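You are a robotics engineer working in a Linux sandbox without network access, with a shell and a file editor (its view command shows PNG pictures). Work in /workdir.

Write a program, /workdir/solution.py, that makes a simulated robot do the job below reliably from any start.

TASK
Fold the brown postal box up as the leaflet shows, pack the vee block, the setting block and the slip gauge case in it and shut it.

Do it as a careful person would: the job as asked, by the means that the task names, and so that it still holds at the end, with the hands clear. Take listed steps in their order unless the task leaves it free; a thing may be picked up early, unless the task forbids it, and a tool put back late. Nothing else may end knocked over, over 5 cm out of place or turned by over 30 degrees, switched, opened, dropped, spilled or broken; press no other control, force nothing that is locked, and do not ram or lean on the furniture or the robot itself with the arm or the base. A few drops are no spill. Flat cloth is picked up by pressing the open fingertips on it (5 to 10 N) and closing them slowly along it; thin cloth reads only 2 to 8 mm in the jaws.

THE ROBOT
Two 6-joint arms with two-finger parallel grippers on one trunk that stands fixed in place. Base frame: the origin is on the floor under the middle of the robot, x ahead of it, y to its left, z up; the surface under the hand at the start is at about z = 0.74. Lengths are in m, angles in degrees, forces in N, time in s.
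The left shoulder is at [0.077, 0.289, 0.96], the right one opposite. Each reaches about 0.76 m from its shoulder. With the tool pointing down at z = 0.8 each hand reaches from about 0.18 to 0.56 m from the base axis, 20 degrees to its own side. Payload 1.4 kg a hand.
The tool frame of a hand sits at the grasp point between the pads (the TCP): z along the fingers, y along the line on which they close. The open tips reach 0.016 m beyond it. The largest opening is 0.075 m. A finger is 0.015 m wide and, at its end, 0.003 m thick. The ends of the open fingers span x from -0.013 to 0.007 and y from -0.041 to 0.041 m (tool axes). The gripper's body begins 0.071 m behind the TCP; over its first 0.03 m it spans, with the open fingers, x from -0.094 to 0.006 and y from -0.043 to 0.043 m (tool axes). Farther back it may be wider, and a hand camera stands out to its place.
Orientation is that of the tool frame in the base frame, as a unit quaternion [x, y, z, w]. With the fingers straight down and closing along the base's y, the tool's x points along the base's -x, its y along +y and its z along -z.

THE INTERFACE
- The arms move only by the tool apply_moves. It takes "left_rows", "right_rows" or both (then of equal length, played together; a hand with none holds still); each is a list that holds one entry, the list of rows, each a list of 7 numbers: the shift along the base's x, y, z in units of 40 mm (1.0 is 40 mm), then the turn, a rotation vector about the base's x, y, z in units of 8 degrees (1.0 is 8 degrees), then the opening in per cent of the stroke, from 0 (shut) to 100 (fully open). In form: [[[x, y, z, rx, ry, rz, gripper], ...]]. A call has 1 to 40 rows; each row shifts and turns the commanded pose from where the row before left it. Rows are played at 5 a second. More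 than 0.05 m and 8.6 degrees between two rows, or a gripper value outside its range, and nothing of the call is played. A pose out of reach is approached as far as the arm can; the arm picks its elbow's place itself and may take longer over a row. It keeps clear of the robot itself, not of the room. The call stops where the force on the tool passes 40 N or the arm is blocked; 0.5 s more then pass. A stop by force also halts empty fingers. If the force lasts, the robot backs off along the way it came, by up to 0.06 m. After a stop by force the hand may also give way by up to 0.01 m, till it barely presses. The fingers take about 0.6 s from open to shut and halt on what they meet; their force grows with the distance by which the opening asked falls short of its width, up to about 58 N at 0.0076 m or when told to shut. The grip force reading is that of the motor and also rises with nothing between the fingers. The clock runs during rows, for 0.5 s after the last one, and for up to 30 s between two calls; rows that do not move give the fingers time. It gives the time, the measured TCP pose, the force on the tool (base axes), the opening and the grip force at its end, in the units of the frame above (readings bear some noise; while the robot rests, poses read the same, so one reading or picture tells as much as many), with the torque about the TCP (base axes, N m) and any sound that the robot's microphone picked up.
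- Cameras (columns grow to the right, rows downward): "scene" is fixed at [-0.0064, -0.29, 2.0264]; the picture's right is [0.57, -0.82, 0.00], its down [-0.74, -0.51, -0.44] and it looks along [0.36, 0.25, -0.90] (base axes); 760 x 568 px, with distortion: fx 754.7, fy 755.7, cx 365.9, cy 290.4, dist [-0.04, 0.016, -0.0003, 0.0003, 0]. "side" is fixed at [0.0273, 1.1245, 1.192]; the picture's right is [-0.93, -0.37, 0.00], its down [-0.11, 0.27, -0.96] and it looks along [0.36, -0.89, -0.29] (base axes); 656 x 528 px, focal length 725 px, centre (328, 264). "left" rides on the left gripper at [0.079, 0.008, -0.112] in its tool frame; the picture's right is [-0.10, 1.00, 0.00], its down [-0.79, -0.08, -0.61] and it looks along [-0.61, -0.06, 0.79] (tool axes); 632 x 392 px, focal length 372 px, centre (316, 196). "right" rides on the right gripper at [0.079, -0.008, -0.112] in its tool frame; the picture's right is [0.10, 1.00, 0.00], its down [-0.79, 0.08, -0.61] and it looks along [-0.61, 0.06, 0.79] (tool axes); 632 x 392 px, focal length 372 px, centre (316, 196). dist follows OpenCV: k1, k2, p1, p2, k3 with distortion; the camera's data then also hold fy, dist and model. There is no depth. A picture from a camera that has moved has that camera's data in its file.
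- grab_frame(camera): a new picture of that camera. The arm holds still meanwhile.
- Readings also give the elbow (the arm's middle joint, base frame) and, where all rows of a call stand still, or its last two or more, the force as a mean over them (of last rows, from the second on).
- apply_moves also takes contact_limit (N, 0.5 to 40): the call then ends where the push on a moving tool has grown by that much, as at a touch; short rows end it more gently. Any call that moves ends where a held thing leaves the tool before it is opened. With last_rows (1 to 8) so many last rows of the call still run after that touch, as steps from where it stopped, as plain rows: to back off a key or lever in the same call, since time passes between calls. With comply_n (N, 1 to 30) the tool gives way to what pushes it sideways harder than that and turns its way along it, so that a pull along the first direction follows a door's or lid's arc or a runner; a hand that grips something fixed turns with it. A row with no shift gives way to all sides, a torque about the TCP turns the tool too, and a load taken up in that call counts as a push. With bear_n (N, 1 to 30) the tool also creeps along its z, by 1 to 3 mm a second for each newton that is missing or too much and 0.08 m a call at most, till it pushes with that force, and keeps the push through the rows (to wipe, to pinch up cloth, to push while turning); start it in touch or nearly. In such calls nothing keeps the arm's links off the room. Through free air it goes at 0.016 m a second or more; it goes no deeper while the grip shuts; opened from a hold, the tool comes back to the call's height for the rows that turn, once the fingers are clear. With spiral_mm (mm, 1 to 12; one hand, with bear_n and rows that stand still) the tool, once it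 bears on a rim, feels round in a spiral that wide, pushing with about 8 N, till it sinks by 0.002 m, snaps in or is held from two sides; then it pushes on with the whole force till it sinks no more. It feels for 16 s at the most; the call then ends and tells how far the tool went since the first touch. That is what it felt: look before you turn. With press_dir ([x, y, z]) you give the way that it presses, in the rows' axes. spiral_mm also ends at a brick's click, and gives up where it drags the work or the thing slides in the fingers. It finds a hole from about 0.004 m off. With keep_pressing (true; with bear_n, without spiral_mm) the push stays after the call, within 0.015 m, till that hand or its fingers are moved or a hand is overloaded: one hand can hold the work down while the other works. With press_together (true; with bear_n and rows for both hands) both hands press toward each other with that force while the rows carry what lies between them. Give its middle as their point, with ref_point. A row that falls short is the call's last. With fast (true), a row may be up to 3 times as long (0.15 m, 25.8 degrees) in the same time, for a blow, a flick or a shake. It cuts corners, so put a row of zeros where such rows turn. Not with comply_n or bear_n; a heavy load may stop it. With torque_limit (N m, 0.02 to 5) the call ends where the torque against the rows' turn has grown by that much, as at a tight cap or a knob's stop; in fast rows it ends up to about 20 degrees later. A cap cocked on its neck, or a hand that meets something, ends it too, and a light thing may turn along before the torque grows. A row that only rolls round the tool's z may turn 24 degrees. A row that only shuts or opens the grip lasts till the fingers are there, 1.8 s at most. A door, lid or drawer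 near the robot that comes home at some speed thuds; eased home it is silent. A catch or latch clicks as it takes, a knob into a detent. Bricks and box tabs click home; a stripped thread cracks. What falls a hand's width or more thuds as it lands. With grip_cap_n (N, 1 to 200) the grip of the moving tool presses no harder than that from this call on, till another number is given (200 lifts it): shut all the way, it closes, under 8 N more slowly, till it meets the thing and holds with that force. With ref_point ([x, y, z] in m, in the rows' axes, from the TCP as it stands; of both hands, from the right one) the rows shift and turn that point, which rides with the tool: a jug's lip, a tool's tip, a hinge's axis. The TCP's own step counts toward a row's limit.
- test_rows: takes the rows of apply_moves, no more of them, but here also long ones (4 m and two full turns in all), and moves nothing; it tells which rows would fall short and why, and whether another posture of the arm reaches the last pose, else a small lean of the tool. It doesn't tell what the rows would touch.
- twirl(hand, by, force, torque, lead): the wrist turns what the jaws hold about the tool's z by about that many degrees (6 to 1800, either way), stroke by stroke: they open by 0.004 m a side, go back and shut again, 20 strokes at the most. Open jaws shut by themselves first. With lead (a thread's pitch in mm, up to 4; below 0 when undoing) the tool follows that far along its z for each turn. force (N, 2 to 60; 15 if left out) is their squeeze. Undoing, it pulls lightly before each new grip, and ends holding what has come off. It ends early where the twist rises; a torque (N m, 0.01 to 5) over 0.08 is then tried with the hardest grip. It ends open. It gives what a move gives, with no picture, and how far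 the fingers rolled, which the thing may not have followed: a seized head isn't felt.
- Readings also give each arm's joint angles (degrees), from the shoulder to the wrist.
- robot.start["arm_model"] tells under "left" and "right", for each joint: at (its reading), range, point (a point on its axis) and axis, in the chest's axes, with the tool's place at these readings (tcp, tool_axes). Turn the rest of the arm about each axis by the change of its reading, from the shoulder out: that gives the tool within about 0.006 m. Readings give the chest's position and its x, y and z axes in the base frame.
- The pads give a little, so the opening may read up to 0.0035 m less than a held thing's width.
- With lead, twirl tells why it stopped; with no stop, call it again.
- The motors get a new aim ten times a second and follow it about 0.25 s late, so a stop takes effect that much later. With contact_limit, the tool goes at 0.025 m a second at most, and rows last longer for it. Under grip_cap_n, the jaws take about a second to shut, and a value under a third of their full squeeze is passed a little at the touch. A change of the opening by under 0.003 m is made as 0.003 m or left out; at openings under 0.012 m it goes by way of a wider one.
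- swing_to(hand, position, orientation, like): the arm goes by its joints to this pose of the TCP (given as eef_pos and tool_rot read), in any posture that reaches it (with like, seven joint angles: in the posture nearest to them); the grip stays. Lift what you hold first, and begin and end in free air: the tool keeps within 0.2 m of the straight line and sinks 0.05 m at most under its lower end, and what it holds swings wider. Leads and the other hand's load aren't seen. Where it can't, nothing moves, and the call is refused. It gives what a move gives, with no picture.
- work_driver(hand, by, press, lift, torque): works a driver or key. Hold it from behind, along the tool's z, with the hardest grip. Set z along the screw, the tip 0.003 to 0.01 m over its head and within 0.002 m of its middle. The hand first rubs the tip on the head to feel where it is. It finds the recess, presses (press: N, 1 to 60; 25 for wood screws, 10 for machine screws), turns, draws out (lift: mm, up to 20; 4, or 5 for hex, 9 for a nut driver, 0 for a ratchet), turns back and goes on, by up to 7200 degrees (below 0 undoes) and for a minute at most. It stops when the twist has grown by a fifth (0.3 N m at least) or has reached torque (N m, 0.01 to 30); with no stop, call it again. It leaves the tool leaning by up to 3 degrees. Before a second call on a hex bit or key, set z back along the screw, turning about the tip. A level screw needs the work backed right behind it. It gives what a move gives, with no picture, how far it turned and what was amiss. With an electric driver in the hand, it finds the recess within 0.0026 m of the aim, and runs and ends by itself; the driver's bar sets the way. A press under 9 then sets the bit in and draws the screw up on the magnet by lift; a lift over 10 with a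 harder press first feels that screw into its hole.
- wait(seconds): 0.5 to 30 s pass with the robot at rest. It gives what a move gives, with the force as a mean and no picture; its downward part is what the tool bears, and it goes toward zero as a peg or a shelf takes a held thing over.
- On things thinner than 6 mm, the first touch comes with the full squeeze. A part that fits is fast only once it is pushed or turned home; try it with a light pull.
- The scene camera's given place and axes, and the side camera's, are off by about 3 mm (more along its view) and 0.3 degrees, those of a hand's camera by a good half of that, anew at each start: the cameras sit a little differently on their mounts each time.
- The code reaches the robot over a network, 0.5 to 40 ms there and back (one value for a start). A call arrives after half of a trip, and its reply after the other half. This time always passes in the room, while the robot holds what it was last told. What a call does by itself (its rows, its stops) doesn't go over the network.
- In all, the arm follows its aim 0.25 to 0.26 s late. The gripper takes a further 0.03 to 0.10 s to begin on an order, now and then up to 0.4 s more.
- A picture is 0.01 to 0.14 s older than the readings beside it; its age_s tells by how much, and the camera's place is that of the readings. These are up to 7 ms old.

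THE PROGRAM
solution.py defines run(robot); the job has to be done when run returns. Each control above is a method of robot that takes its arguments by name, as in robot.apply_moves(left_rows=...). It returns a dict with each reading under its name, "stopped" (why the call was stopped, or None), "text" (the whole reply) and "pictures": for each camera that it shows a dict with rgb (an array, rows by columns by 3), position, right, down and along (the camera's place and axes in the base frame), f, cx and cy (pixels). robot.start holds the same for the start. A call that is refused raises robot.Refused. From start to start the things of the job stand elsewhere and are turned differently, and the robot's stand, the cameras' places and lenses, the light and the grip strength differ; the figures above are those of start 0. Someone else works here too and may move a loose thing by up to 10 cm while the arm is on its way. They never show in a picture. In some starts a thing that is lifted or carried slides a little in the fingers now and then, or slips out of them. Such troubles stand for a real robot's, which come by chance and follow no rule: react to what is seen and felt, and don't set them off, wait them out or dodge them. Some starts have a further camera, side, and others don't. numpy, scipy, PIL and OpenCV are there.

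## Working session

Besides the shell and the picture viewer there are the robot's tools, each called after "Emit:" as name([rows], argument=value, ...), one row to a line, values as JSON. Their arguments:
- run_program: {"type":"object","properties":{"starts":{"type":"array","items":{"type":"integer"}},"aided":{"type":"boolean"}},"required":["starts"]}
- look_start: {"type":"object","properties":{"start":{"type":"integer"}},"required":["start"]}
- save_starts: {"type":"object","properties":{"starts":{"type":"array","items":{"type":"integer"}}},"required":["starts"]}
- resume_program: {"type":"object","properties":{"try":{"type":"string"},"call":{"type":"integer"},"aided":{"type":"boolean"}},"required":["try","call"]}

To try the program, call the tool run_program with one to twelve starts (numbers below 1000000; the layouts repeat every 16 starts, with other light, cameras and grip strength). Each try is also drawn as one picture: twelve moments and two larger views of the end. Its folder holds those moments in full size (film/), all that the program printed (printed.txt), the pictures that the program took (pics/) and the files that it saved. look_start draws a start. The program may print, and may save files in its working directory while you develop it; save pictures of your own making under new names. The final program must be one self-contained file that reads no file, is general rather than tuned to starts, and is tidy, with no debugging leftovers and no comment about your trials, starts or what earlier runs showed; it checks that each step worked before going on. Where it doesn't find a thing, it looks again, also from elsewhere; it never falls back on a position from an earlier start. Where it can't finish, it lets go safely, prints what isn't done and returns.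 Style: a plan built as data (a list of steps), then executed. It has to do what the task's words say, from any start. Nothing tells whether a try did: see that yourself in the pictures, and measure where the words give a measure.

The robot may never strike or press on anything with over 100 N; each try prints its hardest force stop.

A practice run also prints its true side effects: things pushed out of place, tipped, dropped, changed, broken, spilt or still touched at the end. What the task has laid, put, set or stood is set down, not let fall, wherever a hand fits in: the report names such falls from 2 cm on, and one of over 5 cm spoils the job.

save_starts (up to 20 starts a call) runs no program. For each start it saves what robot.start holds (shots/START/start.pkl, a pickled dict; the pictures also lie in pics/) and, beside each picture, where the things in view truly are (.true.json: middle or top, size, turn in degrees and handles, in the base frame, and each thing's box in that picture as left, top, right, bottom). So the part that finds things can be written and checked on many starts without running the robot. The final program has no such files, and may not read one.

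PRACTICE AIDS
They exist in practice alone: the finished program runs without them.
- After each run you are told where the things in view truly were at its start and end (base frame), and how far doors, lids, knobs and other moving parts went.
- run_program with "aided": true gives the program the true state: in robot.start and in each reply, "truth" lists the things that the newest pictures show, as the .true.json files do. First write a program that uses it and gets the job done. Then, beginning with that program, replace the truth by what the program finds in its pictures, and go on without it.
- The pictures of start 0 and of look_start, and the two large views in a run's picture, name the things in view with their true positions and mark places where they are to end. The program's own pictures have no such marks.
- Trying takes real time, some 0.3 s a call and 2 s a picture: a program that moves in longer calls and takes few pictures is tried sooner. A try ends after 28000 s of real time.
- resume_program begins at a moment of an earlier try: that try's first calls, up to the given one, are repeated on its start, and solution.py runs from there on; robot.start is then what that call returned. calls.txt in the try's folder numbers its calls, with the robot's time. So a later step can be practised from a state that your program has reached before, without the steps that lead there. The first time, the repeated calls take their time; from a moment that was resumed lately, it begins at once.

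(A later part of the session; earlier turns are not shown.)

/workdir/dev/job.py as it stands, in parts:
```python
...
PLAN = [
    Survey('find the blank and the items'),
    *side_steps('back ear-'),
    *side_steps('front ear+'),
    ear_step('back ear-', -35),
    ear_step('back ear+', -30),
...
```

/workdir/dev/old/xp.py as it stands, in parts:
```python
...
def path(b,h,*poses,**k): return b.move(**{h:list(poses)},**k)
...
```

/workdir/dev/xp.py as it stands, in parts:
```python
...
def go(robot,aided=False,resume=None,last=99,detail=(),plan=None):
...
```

```bash
cd /workdir && cat dev/job.py
```

```text
from moves import *

SPOT = np.array([0.40, 0.07])
SEARCH = [(0.55, -0.2), (0.6, 0.05), (0.4, -0.3), (0.7, -0.3), (0.4, 0.1), (0.45, 0.35)]


class Packer(Body):
    """Keeps track of the box and the items, and brings them where the hands can work on them."""

    def __init__(self, robot):
        super().__init__(robot)
        self.leaflet, self.places, self.packed, self.ready = None, {}, set(), False

    def pose(self):
        return self.world.x[self.world.at['box']].copy()

    def gaze(self, hand, place, roll=0, distance=0.3):
        here = relative((np.eye(3), np.zeros(3)), self.world.box())
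        options = gazes(np.r_[place, TABLE_Z], distance, roll)
        choice = self.choose([(cost, [key.within(here)]) for cost, (key,) in options], hands=[hand])
        if choice.room > 0:
            self.travel(hand, options[choice.index][1][0])
        return self.view(hand)

    def survey(self):
        """Find the table, the leaflet, the blank and the items, and learn the arms' errors from views of the blank."""
        views = [self.view('scene', self.robot.start)] if self.reply is self.robot.start else []
        for hand in sorted(HANDS, key=lambda hand: -abs(self.measured(hand).tip[1])):
            self.park(hand)
        views += [self.view(camera) for camera in ('scene', *HANDS)]
        for view in views[-2:]:
            self.world.fit_mount(view)
        self.map_room(views)
        pose = find_blank(views, self.table)
        if pose is None:
            raise Trouble('the blank is not in sight')
        self.world.reset(self.world.at['box'], pose, [0.008, 0.008, rad(3)])
        self.world.fit(views[-3])
        for hand in HANDS:
            for roll in (-50, 50, 0):
                views.append(self.gaze(hand, self.pose()[:2], roll))
                self.world.fit(views[-1])
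            self.park(hand)
        self.map_room(views)
        self.locate(*ITEMS)
        self.ready = True

    def map_room(self, views):
        for view in views:
            self.world.aim(view)
        self.table = find_table(views)
        self.leaflet = find_leaflet(views, self.table)
        self.avoid(self.places)

    def avoid(self, names):
        """Keep the arms off the leaflet and these items."""
        self.blocks = {name: (*frame_at(*self.places[name]), ITEMS[name].bounds()) for name in names}
        if self.leaflet:
            self.blocks['leaflet'] = self.leaflet

    def spot_items(self, view, names):
        """Note where the view shows these items on the table, and tell which it shows."""
        for solid in slabs(self.pose(), self.world.angles()) + [block_corners(*self.leaflet)] * bool(self.leaflet):
            view.hide(solid)
        found = find_items(view, names, lambda place: inside(self.table, place) > -0.01)
        self.places.update({name: pose for name, (_, pose) in found.items()})
        return set(found)

    def locate(self, *names):
        loose = [name for name in ITEMS if name not in self.packed]
        seen = self.spot_items(self.view('scene'), loose)
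        for place in [self.places[name][:2] for name in names if name in self.places and name not in seen] + SEARCH:
            if seen >= set(names):
                break
            hand = 'left' if place[1] > 0.06 else 'right'
            self.park(other(hand))
            seen |= self.spot_items(self.gaze(hand, place), loose)
        self.avoid(self.places)
        self.park_both()
        if not seen >= set(names):
            raise Trouble(f'the {(set(names) - seen).pop()} is not in sight')

    def park_both(self):
        for hand in HANDS:
            self.park(hand)

    def inspect(self, before, after):
        """Measure the box after work that was to take it from one state to another."""
        raise NotImplementedError

    def sight(self, hand, item=None):
        """Look from close by, and check that the box or the item is still where it was."""
        view = self.view(hand)
        if item is None:
            self.world.loosen(0.001, 0.5)
            self.world.fit(view)
            return
        was, period = self.places[item], ITEMS[item].period()
        if item not in self.spot_items(view, [name for name in ITEMS if name not in self.packed]):
            raise Trouble(f'the {item} is gone from its place')
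        now = self.places[item]
        now[2] -= period * round((now[2] - was[2]) / period)
        if math.dist(now[:2], was[:2]) > 0.02 or abs(now[2] - was[2]) > rad(12):
            raise Trouble(f'the {item} has been moved')

    def work(self, ways, choice, item=None, outcome=None):
        """Hold the box if the choice asks for it, look, and do the thing; `ways` gives the options for the state as known."""
        if choice.room <= 0:
            raise Trouble('the hands have no room')
        hand, idle = choice.hand, other(choice.hand)
        if choice.hold:
            self.travel(idle, choice.hold[0].within(self.world.box()))
            self.perform(idle, choice.hold[1:])
        self.travel(hand, ways()[choice.index][1][0].within(self.world.box()))
        self.sight(hand, item)
        self.perform(hand, ways()[choice.index][1])
        if outcome is not None:
            self.world.x[:len(outcome)] = outcome
        self.park(hand)
        if choice.hold:
            self.perform(idle, choice.hold[-2::-1])
            self.park(idle)

    def let_go(self):
        """Put down what is held, and take both hands clear."""
        busy = [hand for hand in HANDS if self.arms[hand].key is not LOOKOUTS[hand]]
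        for hand in sorted(busy, key=lambda hand: -self.wanted(hand).push[2]):
            with suppress(Trouble):
                if self.laden == hand and self.arms[hand].opening > 0.03:
                    here = self.measured(hand)
                    q = self.joints(hand, [here.but(shift=-depth * UP) for depth in range(0, 70, 4)])[0]
                    self.play(hand, [(angles, 0) for angles in q], contact_limit=8)
            self.laden = None
            with suppress(Trouble):
                here = self.measured(hand).but(min(1000 * self.arms[hand].opening + 14, 75), pause=3)
                self.follow(hand, [here, here.but(back=30, shift=25 * UP)])
            with suppress(Trouble):
                self.park(hand)
        self.park_both()

    def state(self, pose=None, **creases):
        angles = {**self.world.angles(), **creases}
        return np.r_[self.pose() if pose is None else pose, rad([angles[name] for name in CREASES])]

    def strain(self, poses):
        """How badly places suit the box: by overhang, and by nearness to the leaflet and the chest."""
        def at(points):
            turned = (points[:, 0] + 1j * points[:, 1]) * np.exp(1j * poses[:, 2:])
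            return np.stack([turned.real + poses[:, :1], turned.imag + poses[:, 1:2], points[:, 2] + 0 * turned.real], -1)
        corners = at(np.vstack(slabs((0, 0, 0), self.world.angles())))
        base, ears = (inside(self.table, at(SLABS[0] * scale)[..., :2]).min(1) for scale in (1, [1.3, 1.7, 1]))
        cost = 30 * ramp(base, 0.015, -0.07) + 6 * ramp(ears, 0.025, -0.06) + 20 * ramp(block_gaps(CHEST, corners).min(1), 0.005, 0)
        if self.leaflet:
            R, t, bounds = self.leaflet
            gap = block_gaps(bounds, (at(EDGE_POINT[::4] + TABLE_Z * UP) - t) @ R).min(1)
            cost += 3 * ramp(gap, 0.06, 0.025) + 30 * ramp(gap, 0.025, 0)
        return cost

    def station(self, yaws, judge):
        """Bring the box where `judge` finds the hands room, turned near one of these yaws. Returns the choice there."""
        for moves in range(5):
            now, angles = self.pose(), self.world.angles()
            handles = [name for name in ('side-', 'side+') if angles[name] > 40] or [
                name for name in CREASES if 'ear' in name and angles[name] > 45]
            turn = min((rad(yaw) - wrap(now[2] - rad(45)) - rad(45) for yaw in yaws), key=abs) if handles else 0
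            far = abs(turn) > rad(95)
            goal = now[2] + (turn / 2 if far else turn)
            poses = np.vstack([now, list(product(SPOT[0] + np.arange(-4, 9, 2) / 100, SPOT[1] + np.arange(-14, 13, 2) / 100,
                                                 goal + rad(np.arange(-32, 33, 8) if handles else [0])))])
            scale = np.array([0.02, 0.04, rad(7)])
            cost = np.abs((poses - [*SPOT, goal]) / scale).sum(1) + self.strain(poses)
            cost[0] += 99 if far else -3 - 3 * moves
            tried = []
            while len(tried) < 10 and not (tried and tried[-1][0] >= 5):
                i = cost.argmin()
                self.avoid(self.places if i == 0 else ())
                choice = judge(frame_at(*poses[i]))
                tried.append((9 if far else choice.room * (1 if i else 5 if moves else 2), i, choice))
                cost += 4 * np.exp(-np.square((poses - poses[i]) / scale).sum(1) / 3)
                cost[i] = np.inf
            _, i, choice = max(tried)
            self.avoid(self.places)
            if i == 0:
                return choice
            self.move_box(poses[i], handles)
        raise Trouble('the box finds no place to be worked on')

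    def move_box(self, goal, handles):
        now = self.pose()
        sweep = np.linspace(now, goal, 12)
        self.clear(sweep)
        if handles:
            def ways():
                return slides(self.world.angles(), self.pose(), goal, handles)
        else:
            def ways():
                return draws((0, 30), 2, 1000 * relative(frame_at(*goal), self.world.box())[1][:2], 6)
        before, after = self.state(), self.state(goal)
        self.work(ways, self.choose(ways()), outcome=after)
        self.inspect(before, after)

    def distances(self, sweep, points):
        """How far points on the table are from the box at any of these places."""
        placed = fold({**self.world.angles(), **ajar(0)})
        points = np.c_[points, np.full(len(points), TABLE_Z)]
        return np.min([panel_gaps(placed, (points - t) @ R) for R, t in (frame_at(*pose) for pose in sweep)], axis=0)

    def clear(self, sweep):
        """Set aside the items that the box would come near."""
        for _ in range(8):
            loose = [name for name in ITEMS if name not in self.packed]
            self.locate(*loose)
            gaps = {name: self.distances(sweep, block_corners(*self.blocks[name])[:, :2]).min() for name in loose}
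            near = [name for name in loose if gaps[name] < 0.03]
            if not near:
                return
            try:
                self.set_aside(max(near, key=lambda name: -self.places[name][1]), sweep)
            except Trouble:
                self.let_go()
        raise Trouble('the items stay in the way')

    def set_aside(self, name, sweep):
        """Bring an item within easy reach, clear of the box's sweep and of the other items."""
        item, start = ITEMS[name], self.places[name][:2]
        foot = min((arm.chain.foot[:2] for arm in self.arms.values()), key=lambda foot: math.dist(foot, start + [0, -0.1]))
        points = GROUND[::4, 75::4].reshape(-1, 3)[:, :2]
        points = points[(inside(self.table, points) > 0.045) & (np.linalg.norm(points - foot, axis=1) < 0.64)]
        others = np.array([place[:2] for key, place in self.places.items() if key != name])
        between = np.linspace(start + 0 * points, points, 9)[1:]
        passing = np.linalg.norm(between[..., None, :] - others, axis=-1).min(-1)
        crossing = self.distances([self.pose()], between.reshape(-1, 2)).reshape(passing.shape)
        later = [(*SPOT, yaw) for yaw in rad(np.arange(-60, 31, 15))]
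        cost = (6 * ramp(np.linalg.norm(points - foot, axis=1), 0.49, 0.64) + 6 * ramp(inside(self.table, points), 0.075, 0.04)
                + 30 * ramp(self.distances(sweep, points), 0.09, 0) + 12 * ramp(self.distances(later, points), 0.1, 0)
                + 30 * ramp(passing[-1], 0.1, 0.04) + 4 * ramp(passing.min(0), 0.08, 0.05) + 10 * ramp(crossing.min(0), 0.03, 0)
                + np.linalg.norm(points - start, axis=1) / 0.08)
        goal, rise = points[cost.argmin()], 8 if passing.min(0)[cost.argmin()] > 0.078 else 33

        def local(*pose):
            return relative(frame_at(*pose), self.world.box())

        def by_grip():
            return hands_over(item, local(*self.places[name]), local(*goal, math.atan2(*(goal - foot)[::-1])), rise)

        def by_touch():
            here = local(*self.places[name])[1][:2]
            return draws(1000 * here, item.size[2], 1000 * (local(*goal, 0)[1][:2] - here), 13)
        self.avoid(set(self.places) - {name})
        ways, choice = by_grip, self.choose(by_grip(), touch=())
        if choice.room < 3:
            ways, choice = by_touch, self.choose(by_touch(), touch=())
        self.work(ways, choice, name)


class Survey(NamedTuple):
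    what: str
    tries: int = 2

    def done(self, packer):
        return packer.ready

    def do(self, packer):
        packer.survey()


class Fold(NamedTuple):
    """Work on creases: how, with the box turned how, held where, the angles that it leaves, and those that it must."""
    what: str
    ways: Callable
    yaws: tuple
    pin: Callable
    leaves: dict
    needs: Callable
    lying: dict = {}
    tries: int = 4

    def done(self, packer):
        return self.needs(packer.world.angles())

    def do(self, packer):
        def ways():
            return self.ways(packer.world.angles())
        holds = self.pin and self.pin()
        choice = packer.station(self.yaws, lambda frame: packer.choose(ways(), holds, frame=frame, angles=self.lying))
        before, after = packer.state(), packer.state(**self.leaves)
        packer.work(ways, choice, outcome=after)
        packer.inspect(before, after)


class Lock(Fold):
    def done(self, packer):
        return packer.heard.count('click') >= 2 and super().done(packer)


class Pack(NamedTuple):
    what: str
    name: str
    yaws: tuple
    tries: int = 8

    def done(self, packer):
        return self.name in packer.packed

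    def do(self, packer):
        item = ITEMS[self.name]
        if not packer.packed:
            packer.station(self.yaws, lambda frame: packer.choose(shuts(packer.world.angles()), frame=frame, angles=ajar(0)))
        packer.locate(self.name)
        slot = np.eye(3), np.array([*item.slot, 1000 * CARD]) / 1000

        def ways():
            return hands_over(item, relative(frame_at(*packer.places[self.name]), packer.world.box()), slot, 48)
        packer.avoid(set(packer.places) - {self.name})
        choice = packer.choose(ways(), touch=())
        if choice.room < 3:
            return packer.set_aside(self.name, [packer.pose()])
        packer.work(ways, choice, self.name)
        packer.inspect(packer.state(), packer.state())
        packer.check_packed(self.name)


def side_steps(ear):
    side, (u, v) = PANELS[ear][0], np.sign(HINGES[ear][0][:2])
    ears = [name for name in CREASES if PANELS[name][0] == side]
    yaws = (-55, 125)
    return [
        Fold(f'lift the {ear}', lambda a: lifts(ear), yaws,
             partial(pins, u * np.r_[30, 60, 100], -v * np.r_[20, 55, 95], (97 * u, -50 * v), 20),
             {ear: 66}, lambda a: a[ear] > 45 or a[side] > 35),
        Fold(f'haul the {side} up', partial(hauls, ear), yaws, partial(pins, (0, -40 * u), (-50, 0, 50), (-40 * u, 60 * v), 22),
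             {ear: -7, side: 53}, lambda a: a[side] > 35 and a[ear] < 15),
        Fold(f'fold the {side} over', partial(rakes, side, 38, 44, 145), yaws, None, {side: 72}, lambda a: a[side] > 62),
        Fold(f'crease the {side}', partial(rakes, side, 38, 58, 175), yaws, None,
             {side: 89, **dict.fromkeys(ears, -25)}, lambda a: a[side] > 82)]


def ear_step(ear, yaw):
    u, v = np.sign(HINGES[ear][0][:2])
    return Fold(f'turn the {ear} in', partial(crimps, ear), (yaw,), partial(pins, -u * np.r_[0, 25, 50], -v * np.r_[35, 10, -15], (0, 0), 12),
                {ear: 87}, lambda a: a[ear] > 79)


PIN_BACK = partial(pins, (-20, 0, 20), (15, 30, 45), (0, 15), 20)
PIN_FRONT = partial(pins, (-30, 0, 30), (-35, -10), (0, -10), 14)
PLAN = [
    Survey('find the blank and the items'),
    *side_steps('back ear-'),
    *side_steps('front ear+'),
    ear_step('back ear-', -35),
    ear_step('back ear+', -30),
    ear_step('front ear-', 24),
    ear_step('front ear+', 24),
    Fold('raise the front', lambda a: raises(), (15,), PIN_BACK, wall(47, 3, 0), lambda a: a['front'] > 30),
    Fold('roll the inner wall over', tucks, (15,), PIN_BACK, wall(89, 80, 98), lambda a: a['top'] + a['inner'] > 155, wall(90, 90, 90)),
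    Lock('press its tabs home', lambda a: presses((0, -68, 42), 25), (15,), None, {**wall(89, 89, 90), 'side-': 90, 'side+': 90},
         lambda a: a['front'] > 80),
    Fold('raise the back and the lid', lambda a: hoists(), (18,), PIN_FRONT, ajar(47), lambda a: a['back'] + a['lid'] > 30),
    *[Fold(f'turn the {wing} in', partial(rolls, wing), (20,), PIN_FRONT, {wing: 68}, lambda a, wing=wing: a[wing] > 45, ajar(0))
      for wing in ('wing-', 'wing+')],
    Fold('turn the flap in', partial(rolls, 'flap'), (15,), None, {'flap': 70, 'back': 10, 'lid': 19}, lambda a: a['flap'] > 48, ajar(0)),
    *[Fold(f'crease the {wing}', partial(rakes, wing, 30, 43, 175), (15,), None, {wing: 94}, lambda a, wing=wing: a[wing] > 86, ajar(0))
      for wing in ('wing-', 'wing+')],
    *[Pack(f'pack the {name}', name, (-14,)) for name in ITEMS],
    Fold('shut the lid', shuts, (-14,), None, {'back': 88, 'lid': 93, 'flap': 85}, lambda a: a['back'] > 80 and a['back'] + a['lid'] > 175, ajar(0)),
]


def execute(packer, plan):
    """Do each step until it is seen to be done. Returns the steps that are left."""
    for i, step in enumerate(plan):
        for _ in range(step.tries):
            if step.done(packer):
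                break
            try:
                step.do(packer)
            except Trouble as trouble:
                print(f'{step.what}: {trouble}')
                packer.let_go()
                packer.inspect(packer.state(), packer.state(**getattr(step, 'leaves', {})))
        if not step.done(packer):
            return plan[i:]
    return []
```

```bash
cd /workdir && cat dev/xp.py dev/mock.py dev/mont.py util.py
```

```text
"""development harness: logging subclass of Packer; AIDED uses the truth for the box"""
from job import *
import job, pickle, time
np.set_printoptions(precision=1,suppress=True,linewidth=200)
TN={'left side':'side-','right side':'side+','left back ear':'back ear-','right back ear':'back ear+','left front ear':'front ear-','right front ear':'front ear+','back wall':'back','front wall':'front','lid':'lid','lid flap':'flap','wall top':'top','inner wall':'inner','left lid wing':'wing-','right lid wing':'wing+'}
SH={'side-':'s-','side+':'s+','front ear-':'fe-','front ear+':'fe+','back ear-':'be-','back ear+':'be+','front':'fr','top':'tp','inner':'in','back':'bk','lid':'lid','flap':'fl','wing-':'w-','wing+':'w+'}
def tangles(T): return {TN[t['name'][17:]]:t['now'] for t in T if t['name'][17:] in TN}
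def tthing(T,n='brown postal box'):
    b=[t for t in T if t['name']==n]
    return np.array([*b[0]['centre'][:2],rad(b[0]['yaw']+90*(n=='vee block'))]) if b else None
def ints(a): return '('+','.join('%.0f'%x for x in a).replace('-0,','0,')+')'
def overlay(W,v):
    W.aim(v); pts,px,n,sw,free,idx=W.edges(v); im=(255*(v.rgb[...,::-1]/255.)**.7).astype(np.uint8)
    for (x,y),f in zip(px,free): cv2.circle(im,(int(round(x)),int(round(y))),1,(255,0,0) if f else (0,0,255),-1)
    return im
def push(arm):
    p,R,points,axes=arm.chain.forward(arm.q)
    return np.linalg.lstsq(np.cross(axes,p+TIP*R[:,2]-points)/STIFFNESS[:,None],arm.goal-arm.q,rcond=None)[0]
LOG=[]
def log(*a):
    with open('log.txt','a') as f: print(*a,file=f)
job.print=log
class X(Packer):
    n=0; mock=False; aided=False; detail=(); step=''; index=0
    def __init__(s,robot):
        super().__init__(robot); s.T={}; s.shown={}; s.t0=time.time(); s.batch=[]; s.peak=0
    def note(s,reply):
        for t in reply.get('truth') or []: s.T[t['name']]=t
    @property
    def truth(s): return list(s.T.values())
    def take(s,reply):
        super().take(reply); s.note(reply); s.peak=max([s.peak]+[np.linalg.norm(reply[h+'_ft_force']) for h in HANDS])
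        for l in reply.get('text','').split('\n'):
            if l.strip() and not s.mock and not l.startswith(('left joints','right joints','stops so','left_','right_','t:','chest','truth')): log('  TEXT',l[:200])
    def view(s,c,reply=None):
        reply=reply or s.robot.grab_frame(camera=c); s.note(reply); v=super().view(c,reply); s.n+=1; v.n=s.n
        if not s.mock:
            p=dict(reply['pictures'][c]); p['rgb']=cv2.imencode('.png',p['rgb'])[1]
            pickle.dump(dict(name=c,pic=p,q=v.q,cast=v.cast,clear=np.packbits(v.clear>0),truth=s.truth,x=s.world.x.copy(),P=s.world.P.copy(),step=s.step,t=s.reply['t']),open(f'v{s.n:03d}.pk','wb'))
        return v
    def true_state(s):
        x=s.state(**tangles(s.truth)); b=tthing(s.truth)
        if b is not None: b[2]=x[2]+wrap(b[2]-x[2]); x[:3]=b
        return x
    def diff(s,a,b,least=1.5):
        Rb=Rz(deg(b[2])); d=a-b
        return 'box%s'%ints([*(Rb.T@[*d[:2],0])[:2]*1000,deg(d[2])]),[k for k in SH if abs(deg(d[3+CREASES.index(k)]))>least]
    def st(s,tag,*hs):
        Rb,tb=s.world.box(); A=tangles(s.truth); ch=[k for k in SH if k in A and abs(A[k]-s.shown.get(k,0))>1.5]; s.shown.update({k:A[k] for k in ch})
        log(tag,*[f"{h[0]} d{ints(Rb.T@(s.measured(h).tip-s.wanted(h).tip)*1000)} F{ints(Rb.T@push(s.arms[h]))} g{s.arms[h].opening*1000:.0f}" for h in hs],s.diff(s.true_state(),s.state())[0],' '.join(f'{SH[k]}={A[k]:.0f}' for k in ch))
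    def follow(s,hand,keys):
        if not any(d in s.step for d in s.detail): return super().follow(hand,keys)
        for k in keys: super().follow(hand,[k]); s.st('   '+ints(relative((k.R,k.tip),s.world.box())[1]*1000),hand)
    def travel(s,hand,key):
        a=s.arms[hand]; re0=a.realign
        def re():
            c=a.command[0]; r=re0()
            if r: log('  realign',hand,ints((a.command[0]-c)*1000))
            return r
        a.realign=re
        try: super().travel(hand,key)
        finally: del a.realign
    def work(s,ways,choice,item=None,outcome=None):
        k=ways()[choice.index][1][1] if choice.index is not None else None
        log('  %s %s%s room %.0f merit %.0f (%s) #%s'%(ways.__qualname__.replace('.<locals>','').replace('Packer.',''),choice.hand,'' if not item else ' '+item,choice.room,choice.merit,choice.why,choice.index),ints([*s.pose()[:2]*1000,deg(s.pose()[2])]))
        super().work(ways,choice,item,outcome)
        if s.mock and item:
            K=ways()[choice.index][1]; F=s.world.box(); a,b=K[1].within(F),K[-1].within(F); t=s.T[item]; dy=deg(unspin(b.R@a.R.T)[2])
            t['centre']=list(b.tip+Rz(dy)@(np.array(t['centre'])-a.tip)); t['yaw']+=dy; log('    ',ints(a.tip[:2]*1000),'->',ints(b.tip[:2]*1000))
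    def sight(s,hand,item=None):
        a=relative((np.eye(3),s.measured(hand).tip),s.world.box())[1]; was=s.places.get(item)
        if not s.mock: super().sight(hand,item)
        d=(relative((np.eye(3),s.measured(hand).tip),s.world.box())[1]-a)*1000 if not item else (s.places[item]-was)[:3]*[1000,1000,57]
        if abs(d).max()>2.5: log('    sight v%d corr'%s.n,ints(d))
    def inspect(s,before,after):
        n=s.n; x,P=s.world.x.copy(),s.world.P.copy()
        if s.mock: s.world.reset(slice(0,17),after,[.001,.001]+[.01]*15); return
        if s.aided:
            for c in ('scene',*HANDS): s.view(c)
            s.world.reset(slice(0,17),s.true_state(),[.001,.001]+[.01]*15)
        else: super().inspect(before,after)
        pickle.dump(dict(views=list(range(n+1,s.n+1)),before=before,after=after,x=x,P=P,table=s.table,leaflet=s.leaflet,chains=s.world.chains,true=s.true_state(),step=s.step,places=s.places),open(f'i{n+1:03d}.pk','wb'))
        t=s.true_state(); e=s.state(); bx,ch=s.diff(t,np.r_[after[:3],before[3:]],3); eb,ec=s.diff(e,t,4); g=lambda x,k:deg(x[3+CREASES.index(k)])
        log('    => i%d'%(n+1),bx,*[f'{SH[k]}={g(t,k):.0f}' for k in ch],'peak %.0f'%s.peak,*([] if s.aided or not s.T else ['| err',eb,*[f'{SH[k]}{g(e,k)-g(t,k):+.0f}' for k in ec]])); s.peak=0
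    def spot_items(s,view,names):
        if not s.mock: return super().spot_items(view,names)
        s.places.update({n:np.r_[tthing(s.truth,n),0] for n in names}); return set(names)
    def check_packed(s,name):
        if not (s.aided or s.mock): return super().check_packed(name)
        p=tthing(s.truth,name); R,t=relative(frame_at(*p),s.world.box()); log('    lies at',ints([*t[:2]*1000,deg(unspin(R)[2])]))
        if np.linalg.norm(t)<.08: s.packed.add(name); s.places[name]=np.r_[p,CARD]
    def save(s):
        if s.mock: return
        pickle.dump({k:v for k,v in s.__dict__.items() if k not in ('robot','reply')},open('state_%02d.pk'%s.index,'wb'))
class Logged:
    def __init__(s,i,step): s.i,s.s=i,step
    def __getattr__(s,k): return getattr(s.s,k)
    def do(s,b):
        first=b.step!=s.what; b.step,b.index=s.what,s.i
        log('%d %s  t=%.1f call=%d real=%.0f'%(s.i,s.what,b.reply['t'],b.robot.count,time.time()-b.t0))
        if first: b.calls=b.robot.count; b.save()
        s.s.do(b)
class Counted:
    def __init__(s,r): s.r=r; s.count=0; s.start=r.start; s.Refused=r.Refused
    def __getattr__(s,k):
        def f(**a): s.count+=1; return getattr(s.r,k)(**a)
        return f
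def go(robot,aided=False,resume=None,last=99,detail=(),plan=None):
    if resume:
        S=pickle.load(open('/workdir/shots/15/start.pkl','rb'))
        for k in ('arm_model','chest position'): robot.start.setdefault(k,S[k])
        if 'left_joint angles' not in robot.start: robot.start.update(robot.wait(seconds=.5))
    b=X(Counted(robot))
    if resume:
        b.__dict__.update(pickle.load(open('/workdir/runs/%s/state_%02d.pk'%resume,'rb'))); b.t0=time.time(); b.robot.count=b.calls+1; b.step=''
    b.aided,b.detail,b.mock=aided,detail,type(robot).__name__=='Mock'
    left=execute(b,[Logged(i,s) for i,s in enumerate(plan or PLAN)][b.index:last+1])
    log('LEFT',[s.what for s in left[:1]],'t=%.0f real=%.0f'%(b.reply['t'],time.time()-b.t0)); print('left:',[s.what for s in left[:1]])
    return b
"""kinematic dry run: python3 dev/mock.py START..."""
import sys,os; os.environ['OPENBLAS_NUM_THREADS']='1'; sys.path[:0]=['/workdir','/workdir/dev']
from util import start,truth
from core import *
import vision,motion,job,xp
cv2.setNumThreads(1)
motion.LAG=motion.LAG*1e-3
vision.World.fit=lambda s,v,*a,**k:(200,200)
vision.World.fit_mount=lambda *a:None
for n in ('pinched','gripped','set_down','trim','feel'): setattr(motion.Body,n,lambda s,h:None)
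def survey(s):
    v=s.view('scene',s.robot.start); s.map_room([v]); s.world.reset(slice(0,3),xp.tthing(s.truth),[.001]*3)
    for hand in sorted(HANDS, key=lambda hand: -abs(s.measured(hand).tip[1])): s.park(hand)
    s.view=lambda *a:v; s.locate(*job.ITEMS); s.ready=True
xp.X.survey=survey
class Mock:
    class Refused(Exception): pass
    def __init__(s,n):
        s.start=start(n); s.T=list(truth(n).values()); s.start['truth']=s.T; s.state=dict(s.start); s.t=0;s.calls=0
        for k,nm in enumerate(job.ITEMS):
            if nm not in truth(n): s.T.append(dict(name=nm,centre=[.42,-.27,.75],yaw=10))
        s.ch={h:Chain(s.start['arm_model'][h],np.array(s.start['chest position'])) for h in HANDS}
        s.pose={h:s.ch[h].forward(s.ch[h].q0)[:2] for h in HANDS}
    def rep(s):
        s.calls+=1
        for h in HANDS:
            q,_=s.ch[h].inverse(*s.pose[h]); j=np.zeros(7); j[s.ch[h].used]=deg(q)
            s.state[h+'_joint angles']=list(j); s.state[h+'_eef_pos']=list(s.pose[h][0])
        s.state['t']=s.t
        return dict(s.state)
    def apply_moves(s,left_rows=None,right_rows=None,**k):
        for h,rows in (('left',left_rows),('right',right_rows)):
            for r in (rows[0] if rows else []):
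                p,R=s.pose[h]; s.pose[h]=(p+np.array(r[:3])*.04,spin(rad(np.array(r[3:6])*8))@R); s.state[h+'_gripper_width']=r[6]*.00075
        s.t+=.5+.2*len((left_rows or right_rows)[0])
        return s.rep()
    def wait(s,seconds): s.t+=seconds; return s.rep()
    def grab_frame(s,camera): return dict(pictures=s.start['pictures'],truth=s.T)
def one(n):
    d=f'/tmp/mock/{n}'; os.makedirs(d,exist_ok=True); os.chdir(d); open('log.txt','w')
    try: xp.go(Mock(n))
    except Exception:
        import traceback; xp.log(traceback.format_exc()[-900:])
    return open('log.txt').read()
if __name__=='__main__':
    from multiprocessing import get_context
    N=list(map(int,sys.argv[1:]))
    with get_context('fork').Pool(2) as p: R=p.map(one,N,1)
    for n,r in zip(N,R):
        if len(N)==1: print(r)
        else: print(n,'moves',r.count('move_box'),'aside',r.count('by_grip'),r.count('by_touch'),'tight',[l.split('room')[1][:25] for l in r.split('\n') if re.search(r'room (-\w+|[0-2]) ',l)],'|',[l for l in r.split('\n') if ': ' in l][:2],r.strip().split('\n')[-1])
import sys,cv2,pickle,numpy as np,glob
def load(f):
    if f.endswith('.pkl'): return pickle.load(open(f,'rb'))[0]['rgb'][...,::-1].copy()
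    return cv2.imread(f)
def mont(fs,cols=3,w=None,gamma=1.0,out='/workdir/v/a.png'):
    ims=[]
    for f in fs:
        im=load(f) if isinstance(f,str) else f
        if gamma!=1: im=(255*(im/255.)**gamma).astype(np.uint8)
        ww=w or im.shape[1]; im=cv2.resize(im,(ww,int(im.shape[0]*ww/im.shape[1])),interpolation=cv2.INTER_AREA if ww<im.shape[1] else cv2.INTER_CUBIC)
        if isinstance(f,str): cv2.putText(im,f.split('/')[-1][:-4],(4,14),0,.5,(0,255,255),1)
        ims.append(im)
    h=max(i.shape[0] for i in ims);ww=max(i.shape[1] for i in ims)
    rows=-(-len(ims)//cols); o=np.zeros((rows*h,cols*ww,3),np.uint8)
    for k,i in enumerate(ims): o[k//cols*h:k//cols*h+i.shape[0],k%cols*ww:k%cols*ww+i.shape[1]]=i
    cv2.imwrite(out,o)
if __name__=='__main__':
    mont(sys.argv[4:],int(sys.argv[1]),int(sys.argv[2]),float(sys.argv[3]))
import json, pickle, numpy as np, cv2
def project(cam,P):
    P=np.asarray(P,float); d=P-np.asarray(cam['position'])
    x=d@np.asarray(cam['right']); y=d@np.asarray(cam['down']); z=d@np.asarray(cam['along'])
    x=x/z; y=y/z
    if 'dist' in cam and cam['dist'] is not None:
        k1,k2,p1,p2,k3=cam['dist']; r2=x*x+y*y; k=1+k1*r2+k2*r2*r2+k3*r2**3
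        x,y=x*k+2*p1*x*y+p2*(r2+2*x*x), y*k+p1*(r2+2*y*y)+2*p2*x*y
    return np.stack([cam['f']*x+cam['cx'],cam.get('fy',cam['f'])*y+cam['cy']],-1)
def truth(s):
    T={}
    for c in ['scene','left','right','side']:
        for t in json.load(open(f'/workdir/shots/{s}/pics/000_{c}.true.json'))['things']:
            T[t['name']]=t
    return T
def start(s): return pickle.load(open(f'/workdir/shots/{s}/start.pkl','rb'))
def rect(cam,c,yaw,ur,vr,res,z):
    a=np.radians(yaw); u=np.arange(ur[0],ur[1],res); v=np.arange(vr[1],vr[0],-res)
    U,V=np.meshgrid(u,v)
    P=np.stack([c[0]+U*np.cos(a)-V*np.sin(a),c[1]+U*np.sin(a)+V*np.cos(a),U*0+z],-1)
    p=project(cam,P).astype(np.float32)
    return cv2.remap(cam['rgb'],p[...,0],p[...,1],cv2.INTER_CUBIC)
```

```bash
cd /workdir && sed -i "s/        s.state\['t'\]=s.t/        s.state['t']=s.t; s.state['text']='heard: click, click'/" dev/mock.py && time python3 dev/mock.py 15 | tail -60
```

```text
3 fold the side- over  t=76.4 call=24 real=4
  Fold.do.ways left room 16 merit 116 (joints) #15 (400,90,-45)
4 crease the side-  t=94.3 call=29 real=4
  Fold.do.ways left room 16 merit 116 (joints) #15 (400,90,-45)
5 lift the front ear+  t=116.2 call=34 real=5
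  Fold.do.ways right room 19 merit 107 (edge 24) #10 (400,90,-45)
6 haul the side+ up  t=143.9 call=43 real=7
  Fold.do.ways right room 16 merit 110 (table 16) #35 (400,90,-45)
7 fold the side+ over  t=174.0 call=52 real=8
  Fold.do.ways left room 22 merit 116 (chest) #15 (400,90,-45)
8 crease the side+  t=193.3 call=57 real=9
  Fold.do.ways left room 19 merit 116 (chest) #15 (400,90,-45)
9 turn the back ear- in  t=216.4 call=62 real=9
  Fold.do.ways left room 23 merit 111 (box 30) #7 (400,90,-45)
10 turn the back ear+ in  t=240.9 call=69 real=10
  Fold.do.ways left room 14 merit 104 (joints 14) #2 (400,90,-45)
11 turn the front ear- in  t=266.8 call=76 real=12
  move_box.ways left room 24 merit 116 (joints) #14 (400,90,-45)
  Fold.do.ways right room 11 merit 106 (joints 11) #8 (400,110,24)
12 turn the front ear+ in  t=303.1 call=87 real=15
  Fold.do.ways left room 19 merit 105 (box 25) #5 (400,110,24)
13 raise the front  t=328.4 call=94 real=16
  Fold.do.ways right room 16 merit 103 (joints 29) #34 (400,110,24)
14 roll the inner wall over  t=358.7 call=103 real=19
  Fold.do.ways right room 17 merit 106 (box 28) #5 (400,110,24)
16 raise the back and the lid  t=395.2 call=112 real=21
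  Fold.do.ways left room 18 merit 105 (joints 18) #48 (400,110,24)
17 turn the wing- in  t=431.6 call=122 real=22
  Fold.do.ways left room 5 merit 101 (joints 6) #83 (400,110,24)
18 turn the wing+ in  t=463.0 call=132 real=23
  Fold.do.ways left room 12 merit 106 (joints 13) #63 (400,110,24)
19 turn the flap in  t=493.4 call=142 real=24
  Fold.do.ways left room 14 merit 112 (joints) #314 (400,110,24)
20 crease the wing-  t=511.8 call=148 real=26
  Fold.do.ways left room 16 merit 116 (joints) #15 (400,110,24)
21 crease the wing+  t=535.3 call=153 real=27
  Fold.do.ways left room 8 merit 104 (box) #16 (400,110,24)
22 pack the vee block  t=558.6 call=158 real=27
  move_box.ways left room 30 merit 116 (box) #14 (400,110,24)
  Pack.do.ways right vee block room 18 merit 113 (box) #18 (400,110,-14)
     (611,-136) -> (435,81)
    lies at (38,-20,0)
23 pack the setting block  t=592.1 call=171 real=28
  set_aside.by_touch right setting block room 31 merit 112 (joints) #191 (400,110,-14)
     (703,-279) -> (540,-172)
23 pack the setting block  t=609.8 call=176 real=29
  Pack.do.ways right setting block room 19 merit 114 (joints) #14 (400,110,-14)
     (541,-170) -> (367,98)
    lies at (-31,-20,0)
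24 pack the slip gauge case  t=632.7 call=185 real=29
  set_aside.by_touch right slip gauge case room 32 merit 112 (joints) #229 (400,110,-14)
     (664,-53) -> (524,-156)
24 pack the slip gauge case  t=650.8 call=190 real=29
  Pack.do.ways right slip gauge case room 8 merit 102 (setting block) #26 (400,110,-14)
     (527,-151) -> (414,145)
    lies at (0,37,0)
25 shut the lid  t=673.7 call=199 real=29
  Fold.do.ways left room 18 merit 112 (joints) #10 (400,110,-14)
LEFT [] t=699 real=30

real	0m30.485s
user	0m28.590s
sys	0m1.592s
```

```bash
cd /workdir && cat > solution.py <<'E'
import sys; sys.path[:0]=['/workdir/dev','/workdir']
from xp import *
def run(robot): go(robot, aided=True)
E
(python3 dev/mock.py 0 1 2 3 4 5 6 7 8 9 10 11 12 13 14 > /tmp/mock_all.txt 2>&1 &) ; sleep 1; echo ok
```

```text
ok
```

Emit:
run_program(starts=[15], aided=true)

```text
start 15: the program ran to its end; ended at 582 s after 264 calls; force stops 0; side effects: none; picture: runs/070_start15/film.png
truly, at the start (base frame, m): brown postal box middle [0.428, 0.008, 0.741], turned -45.0 degrees; vee block middle [0.608, -0.138, 0.752], turned -61.0 degrees; brown postal box inside top [0.429, 0.009, 0.743], turned -45.0 degrees; setting block middle [0.703, -0.279, 0.75], turned 60.0 degrees; slip gauge case middle [0.664, -0.053, 0.751], turned 60.0 degrees; brown postal box left side middle [0.357, 0.08, 0.741], turned to 0.0 degrees (shut 90.0, open 0.0); brown postal box left front ear middle [0.292, 0.015, 0.741], turned to 0.0 degrees (shut 90.0, open 0.0); brown postal box inner wall middle [0.332, -0.087, 0.741], turned to -0.0 degrees (shut 90.0, open 0.0); brown postal box right front ear middle [0.434, -0.128, 0.741], turned to 0.0 degrees (shut 90.0,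 open 0.0); brown postal box left back ear middle [0.422, 0.143, 0.741], turned to 0.0 degrees (shut 90.0, open 0.0); brown postal box wall top middle [0.348, -0.071, 0.741], turned to -0.0 degrees (shut 90.0, open 0.0); brown postal box front wall middle [0.364, -0.056, 0.741], turned to -0.0 degrees (shut 90.0, open 0.0); brown postal box back wall middle [0.493, 0.072, 0.741], turned to -0.0 degrees (shut 90.0, open 0.0); brown postal box right side middle [0.499, -0.063, 0.741], turned to 0.0 degrees (shut 90.0, open 0.0); brown postal box left lid wing middle [0.491, 0.199, 0.741], turned to 0.0 degrees (shut 90.0, open 0.0); brown postal box lid middle [0.554, 0.132, 0.741], turned to -0.0 degrees (shut 90.0, open 0.0)
truly, at the end (base frame, m): brown postal box middle [0.405, 0.11, 0.742], turned 23.0 degrees; vee block middle [0.608, -0.138, 0.752], turned -61.0 degrees; brown postal box inside top [0.404, 0.112, 0.743], turned 23.0 degrees; setting block middle [0.703, -0.279, 0.75], turned 60.0 degrees; slip gauge case middle [0.664, -0.053, 0.751], turned 60.0 degrees; brown postal box lid flap middle [0.303, 0.347, 0.741], turned to 0.0 degrees (shut 90.0, open 0.0); brown postal box lid middle [0.335, 0.272, 0.742], turned to -0.0 degrees (shut 90.0, open 0.0); brown postal box right lid wing middle [0.418, 0.31, 0.742], turned to 0.0 degrees (shut 90.0, open 0.0); brown postal box left lid wing middle [0.251, 0.239, 0.742], turned to 0.0 degrees (shut 90.0, open 0.0); brown postal box back wall middle [0.369, 0.193, 0.742], turned to 0.0 degrees (shut 90.0, open 0.0); brown postal box right back ear middle [0.435, 0.2, 0.763], turned to 82.9 degrees (shut 90.0, open 0.0); brown postal box left back ear middle [0.321, 0.151, 0.761], turned to 84.8 degrees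 (shut 90.0, open 0.0); brown postal box right side middle [0.482, 0.143, 0.76], turned to 81.0 degrees (shut 90.0, open 0.0); brown postal box left side middle [0.329, 0.078, 0.761], turned to 87.5 degrees (shut 90.0, open 0.0); brown postal box left front ear middle [0.378, 0.021, 0.761], turned to 81.0 degrees (shut 90.0, open 0.0); brown postal box inner wall middle [0.458, -0.014, 0.742], turned to 0.1 degrees (shut 90.0, open 0.0)
truly, parts that move: brown postal box left side turns from 90 (shut) to 0 (open) degrees: 0 at the start, 0 to 162.6 on the way, 87.5 at the end; brown postal box left front ear turns from 90 (shut) to 0 (open) degrees: 0 at the start, -77.7 to 81.1 on the way, 81 at the end; brown postal box inner wall turns from 90 (shut) to 0 (open) degrees: -0 at the start, -0 to 0.1 on the way, 0.1 at the end; brown postal box right front ear turns from 90 (shut) to 0 (open) degrees: 0 at the start, -78.3 to 87.3 on the way, 87.2 at the end; brown postal box left back ear turns from 90 (shut) to 0 (open) degrees: 0 at the start, -78.6 to 84.9 on the way, 84.8 at the end; brown postal box wall top turns from 90 (shut) to 0 (open) degrees: -0 at the start, -0.2 to 0.3 on the way, -0.2 at the end; brown postal box front wall turns from 90 (shut) to 0 (open) degrees: -0 at the start, -0 to 0.9 on the way, 0.2 at the end; brown postal box back wall turns from 90 (shut) to 0 (open) degrees: -0 at the start, -0.1 to 0.1 on the way, 0 at the end
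left: ['raise the front']
```

```bash
cd /workdir && cat runs/070_start15/log.txt; cat /tmp/mock_all.txt
```

```text
0 find the blank and the items  t=0.0 call=0 real=0
1 lift the back ear-  t=28.9 call=20 real=27
  move_box.ways left room 16 merit 116 (joints) #282 (429,10,-45)
    => i14 box(0,-6,-4) peak 10
  Fold.do.ways left room 16 merit 102 (joints 27) #8 (396,86,-49)
    => i18 box(-1,-1,0) be-=60 peak 25
2 haul the side- up  t=78.5 call=46 real=93
  Fold.do.ways left room 19 merit 109 (joints 19) #36 (395,86,-49)
  realign right (-6,1,-5)
  realign right (4,-1,7)
    => i22 box(2,-1,1) s-=52 be-=-7 peak 26
3 fold the side- over  t=114.2 call=61 real=138
  Fold.do.ways left room 15 merit 114 (joints) #5 (395,84,-48)
    => i26 box(0,0,0) s-=71 peak 15
4 crease the side-  t=134.8 call=72 real=162
  Fold.do.ways right room 24 merit 112 (joints) #12 (395,84,-48)
    sight v29 corr (3,-2,-2)
    => i30 box(5,1,0) s-=91 fe-=-40 be-=-23 peak 29
5 lift the front ear+  t=162.4 call=83 real=194
  Fold.do.ways right room 18 merit 106 (edge 18) #10 (399,81,-48)
    sight v33 corr (0,-3,0)
    => i34 box(0,0,0) fe+=65 peak 26
6 haul the side+ up  t=195.1 call=98 real=233
  Fold.do.ways right room 16 merit 110 (table 16) #35 (399,81,-48)
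    => i38 box(0,0,0) s+=52 fe+=-6 peak 28
7 fold the side+ over  t=229.3 call=111 real=286
  Fold.do.ways left room 24 merit 116 (joints) #15 (399,81,-48)
    => i42 box(-9,0,-1) s+=70 peak 20
8 crease the side+  t=251.7 call=122 real=312
  Fold.do.ways left room 20 merit 116 (chest) #15 (393,88,-49)
    => i46 box(-11,1,0) s+=90 fe+=-18 be+=-40 peak 30
9 turn the back ear- in  t=277.6 call=133 real=344
  Fold.do.ways left room 14 merit 111 (box 30) #7 (386,97,-49)
  realign right (-5,-2,-6)
  realign right (9,1,5)
    => i50 box(0,0,0) s-=87 be-=85 peak 17
10 turn the back ear+ in  t=305.2 call=146 real=377
  Fold.do.ways left room 18 merit 102 (joints 27) #1 (386,97,-49)
  realign right (-7,1,-5)
    sight v53 corr (1,-5,-1)
  realign right (4,0,6)
    => i54 box(-1,1,0) be+=4 peak 17
10 turn the back ear+ in  t=336.9 call=159 real=414
  Fold.do.ways left room 17 merit 106 (joints 23) #2 (386,98,-49)
  realign right (-4,-1,-5)
    sight v57 corr (3,-3,-1)
    => i58 box(-1,1,1) s+=84 be+=83 peak 16
11 turn the front ear- in  t=365.9 call=171 real=450
  move_box.ways left room 17 merit 116 (joints) #14 (386,99,-48)
    => i63 box(3,1,-1) peak 5
  Fold.do.ways right room 11 merit 104 (joints 11) #9 (402,112,23)
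    => i67 box(0,1,0) fe-=81 peak 17
12 turn the front ear+ in  t=409.6 call=191 real=506
  Fold.do.ways left room 19 merit 105 (box 25) #5 (402,113,23)
  realign right (2,5,2)
  realign left (-5,-1,-5)
  realign left (4,3,6)
    => i71 box(0,0,0) s+=81 fe+=87 peak 17
13 raise the front  t=439.6 call=205 real=543
  Fold.do.ways right room 16 merit 102 (joints 25) #34 (402,113,23)
    => i75 box(1,-1,0) peak 27
13 raise the front  t=475.5 call=220 real=585
  Fold.do.ways right room 16 merit 102 (joints 25) #34 (403,112,23)
    => i79 box(0,-1,0) peak 27
13 raise the front  t=511.1 call=235 real=628
  Fold.do.ways right room 16 merit 102 (joints 25) #34 (403,111,23)
    => i83 box(1,0,0) peak 28
13 raise the front  t=546.8 call=250 real=671
  Fold.do.ways right room 16 merit 102 (joints 25) #34 (404,111,23)
    => i87 box(1,-1,0) peak 27
LEFT ['raise the front'] t=581 real=712
left: []
left: []
left: ['pack the slip gauge case']
left: ['pack the slip gauge case']
left: []
left: []
left: ['pack the slip gauge case']
left: []
left: ['pack the vee block']
left: []
left: []
left: []
left: ['pack the slip gauge case']
left: []
left: []
0 moves 5 aside 0 0 tight [] | [] LEFT [] t=689 real=33
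1 moves 5 aside 3 0 tight [] | [] LEFT [] t=744 real=37
2 moves 5 aside 0 10 tight [] | [] LEFT ['pack the vee block'] t=732 real=38
3 moves 5 aside 2 1 tight [] | [] LEFT [] t=735 real=27
4 moves 3 aside 7 1 tight [] | [] LEFT ['pack the slip gauge case'] t=744 real=30
5 moves 6 aside 11 1 tight [] | ['turn the back ear+ in: the items stay in the way'] LEFT [] t=875 real=37
6 moves 2 aside 1 87 tight [' -0 merit -0 (joints) #24', ' -0 merit -0 (joints) #24', ' -0 merit -0 (joints) #24', ' -0 merit -0 (joints) #24', ' -0 merit -0 (joints) #24', ' -0 merit -0 (joints) #24', ' -0 merit -0 (joints) #24', ' -0 merit -0 (joints) #24', ' -0 merit -0 (joints) #24', ' -0 merit -0 (joints) #24', ' -0 merit -0 (joints) #24', ' -0 merit -0 (joints) #24', ' -0 merit -0 (joints) #24', ' -0 merit -0 (joints) #24', ' -0 merit -0 (joints) #24', ' -0 merit -0 (joints) #24', ' -0 merit -0 (joints) #24', ' -0 merit -0 (joints) #24', ' -0 merit -0 (joints) #24', ' -0 merit -0 (joints) #24', ' -0 merit -0 (joints) #24', ' -0 merit -0 (joints) #24', ' -0 merit -0 (joints) #24', ' -0 merit -0 (joints) #24', ' -0 merit -0 (joints) #24', ' -0 merit -0 (joints) #24', ' -0 merit -0 (joints) #24', ' -0 merit -0 (joints) #24', ' -0 merit -0 (joints) #24', ' -0 merit -0 (joints) #24', ' -0 merit -0 (joints) #24', ' -0 merit -0 (joints) #24', ' -0 merit -0 (joints) #24', ' -0 merit -0 (joints) #24', ' -0 merit -0 (joints) #24', ' -0 merit -0 (joints) #24', ' -0 merit -0 (joints) #24', ' -0 merit -0 (joints) #24', ' -0 merit -0 (joints) #24', ' -0 merit -0 (joints) #24', ' -0 merit -0 (joints) #24', ' -0 merit -0 (joints) #24', ' -0 merit -0 (joints) #24', ' -0 merit -0 (joints) #24', ' -0 merit -0 (joints) #24', ' -0 merit -0 (joints) #24', ' -0 merit -0 (joints) #24', ' -0 merit -0 (joints) #24', ' -0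 merit -0 (joints) #24', ' -0 merit -0 (joints) #24', ' -0 merit -0 (joints) #24', ' -0 merit -0 (joints) #24', ' -0 merit -0 (joints) #24', ' -0 merit -0 (joints) #24', ' -0 merit -0 (joints) #24', ' -0 merit -0 (joints) #24', ' -0 merit -0 (joints) #24', ' -0 merit -0 (joints) #24', ' -0 merit -0 (joints) #24', ' -0 merit -0 (joints) #24', ' -0 merit -0 (joints) #24', ' -0 merit -0 (joints) #24', ' -0 merit -0 (joints) #24', ' -0 merit -0 (joints) #24', ' -0 merit -0 (joints) #24', ' -0 merit -0 (joints) #24', ' -0 merit -0 (joints) #24', ' -0 merit -0 (joints) #24', ' -0 merit -0 (joints) #24', ' -0 merit -0 (joints) #24', ' -0 merit -0 (joints) #24', ' -0 merit -0 (joints) #24', ' -0 merit -0 (joints) #24', ' -0 merit -0 (joints) #24', ' -0 merit -0 (joints) #24', ' -0 merit -0 (joints) #24', ' -0 merit -0 (joints) #24', ' -0 merit -0 (joints) #24', ' -0 merit -0 (joints) #24', ' -8 merit -8 (joints) #23', ' -8 merit -8 (joints) #23', ' -8 merit -8 (joints) #23', ' -8 merit -8 (joints) #23', ' -8 merit -8 (joints) #23', ' -8 merit -8 (joints) #23', ' -8 merit -8 (joints) #23', ' -8 merit -8 (joints) #23'] | ['lift the back ear-: the items stay in the way', 'haul the side- up: the items stay in the way'] LEFT ['pack the slip gauge case'] t=370 real=50
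7 moves 4 aside 2 0 tight [] | [] LEFT [] t=713 real=30
8 moves 4 aside 2 0 tight [] | [] LEFT [] t=718 real=30
9 moves 5 aside 1 2 tight [] | [] LEFT [] t=734 real=31
10 moves 5 aside 10 1 tight [] | [] LEFT ['pack the slip gauge case'] t=815 real=29
11 moves 4 aside 3 0 tight [] | [] LEFT [] t=726 real=29
12 moves 4 aside 1 0 tight [] | [] LEFT [] t=686 real=30
13 moves 5 aside 10 0 tight [] | [] LEFT ['pack the slip gauge case'] t=783 real=33
14 moves 4 aside 1 1 tight [] | [] LEFT [] t=715 real=30
```

```bash
cd /workdir && cat > solution.py <<'E'
import sys; sys.path[:0]=['/workdir/dev','/workdir']
from xp import *
def run(robot):
    plan=list(PLAN); plan[13]=plan[13]._replace(tries=1)
    go(robot, aided=True, resume=('070_start15',13), detail=('raise the front',), last=13, plan=plan)
E
sed -n 200,210p runs/070_start15/calls.txt | cut -c1-200; grep -n "def raises" -A22 dev/old/ctx6/moves.py; grep -n "def flicks" -A22 dev/old/ctx6/moves.py
```

```text
200 433.9 s apply_moves
201 436.1 s apply_moves
202 439.6 s apply_moves
203 439.7 s grab_frame
204 439.8 s grab_frame
205 439.8 s grab_frame
206 445.7 s apply_moves
207 448.4 s apply_moves
208 451.6 s apply_moves
209 451.6 s grab_frame
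210 453.4 s apply_moves
85:def raises():
86-    return flicks('inner', 35.6, (-12, 0, 12), 7, [(wall(front, bend, bend), out, force) for front, bend, out, force in (
87-        (8, 4, 35.6, 7), (18, 9, 35.6, 5.5), (35, 10, 35.6, 4.5), (52, 10, 33, 3.5), (72, 10, 28, 3.5), (90, 10, 22, 3.5))])
88-
89-
90-def ajar(angle):
91-    """The back and the lid when the lid has come up that far from flat."""
92-    back = min(0.58 * angle, 90)
93-    return {'back': back, 'lid': angle - back}
94-
95-
96-def hoists():
97-    return flicks('flap', 30.2, (-40, 0, 40), 4.5, [({'back': back, 'lid': lid}, out, force) for back, lid, out, force in (
98-        (2, 10, 30, 4.5), (8, 16, 30, 4), (16, 23, 29, 3), (26, 28, 26, 2), (36, 34, 20, 1.5), (50, 42, 15, 1.3), (70, 48, 12, 1.3))])
99-
100-
101-def hauls(ear, angles):
102-    """Stand a side up by its lifted ear, and turn the ear back so that it won't prop the side."""
103-    side = PANELS[ear][0]
104-    outward = np.sign(HINGES[ear][0][0] * HINGES[ear][1][0])
105-    first, (hinge, axis) = angles[side], HINGES[side]
106-
107-    def way(start, end, camera, bend):
56:def flicks(name, length, places, force, stages):
57-    """Push on the edge of a flat panel, towards its crease, and carry it up by friction through stages of
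58-    (angles, distance from the crease, force)."""
59-    out, along = on_panel(name, {}, 0)[1].T[:2]
60-
61-    def way(place, tilt, camera, lean):
62-        R = about(out, tilt) @ about(np.cross(UP, out), lean) @ hand_axes(-UP, camera * along)
63-
64-        def at(angles, s, inward, down=-1.0, above=-1.5, **how):
65-            return pose(on_panel(name, angles, s, place, above)[0], R, 60, np.sign(R[:, 1] @ out), push=-inward * out - down * UP, **how)
66-        near, last = at({}, length + 8, 0, 2, pace=0.5), at(*stages[-1], pause=3, note='top')
67-        clear = at(*stages[-3][:2], 0, 0, -22)
68-        return 0.3 * abs(tilt) + 0.3 * lean + 0.05 * abs(place), [
69-            near.but(shift=45 * UP), near.but(shift=8 * UP, note='settle'), near, at({}, length, force, 3, pace=0.6, pause=2),
70-            at({}, length, 3, 9, pause=2), at({}, length, force, 3, note='feel'), at({}, length, force, 0),
71-            *[at(*stage, pace=0.6) for stage in stages[:-1]], last, clear, clear.but(shift=35 * UP)]
72-    return variants(way, place=places, tilt=(-24, -12, 0, 12, 24), camera=(-1, 1), lean=(8, 16))
73-
74-
75-def lifts(ear):
76-    length, place = 49 if 'front' in ear else 47.2, -4 * np.sign(HINGES[ear][0][0] * HINGES[ear][1][0])
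77-    return flicks(ear, length, [place], 5.5, [({ear: a}, length - inset, force) for a, inset, force in (
78-        (13, 0, 5.5), (26, 0, 5.5), (42, 1, 4), (60, 5, 2.5), (80, 11, 1.8), (112, 13, 1.4))])
```

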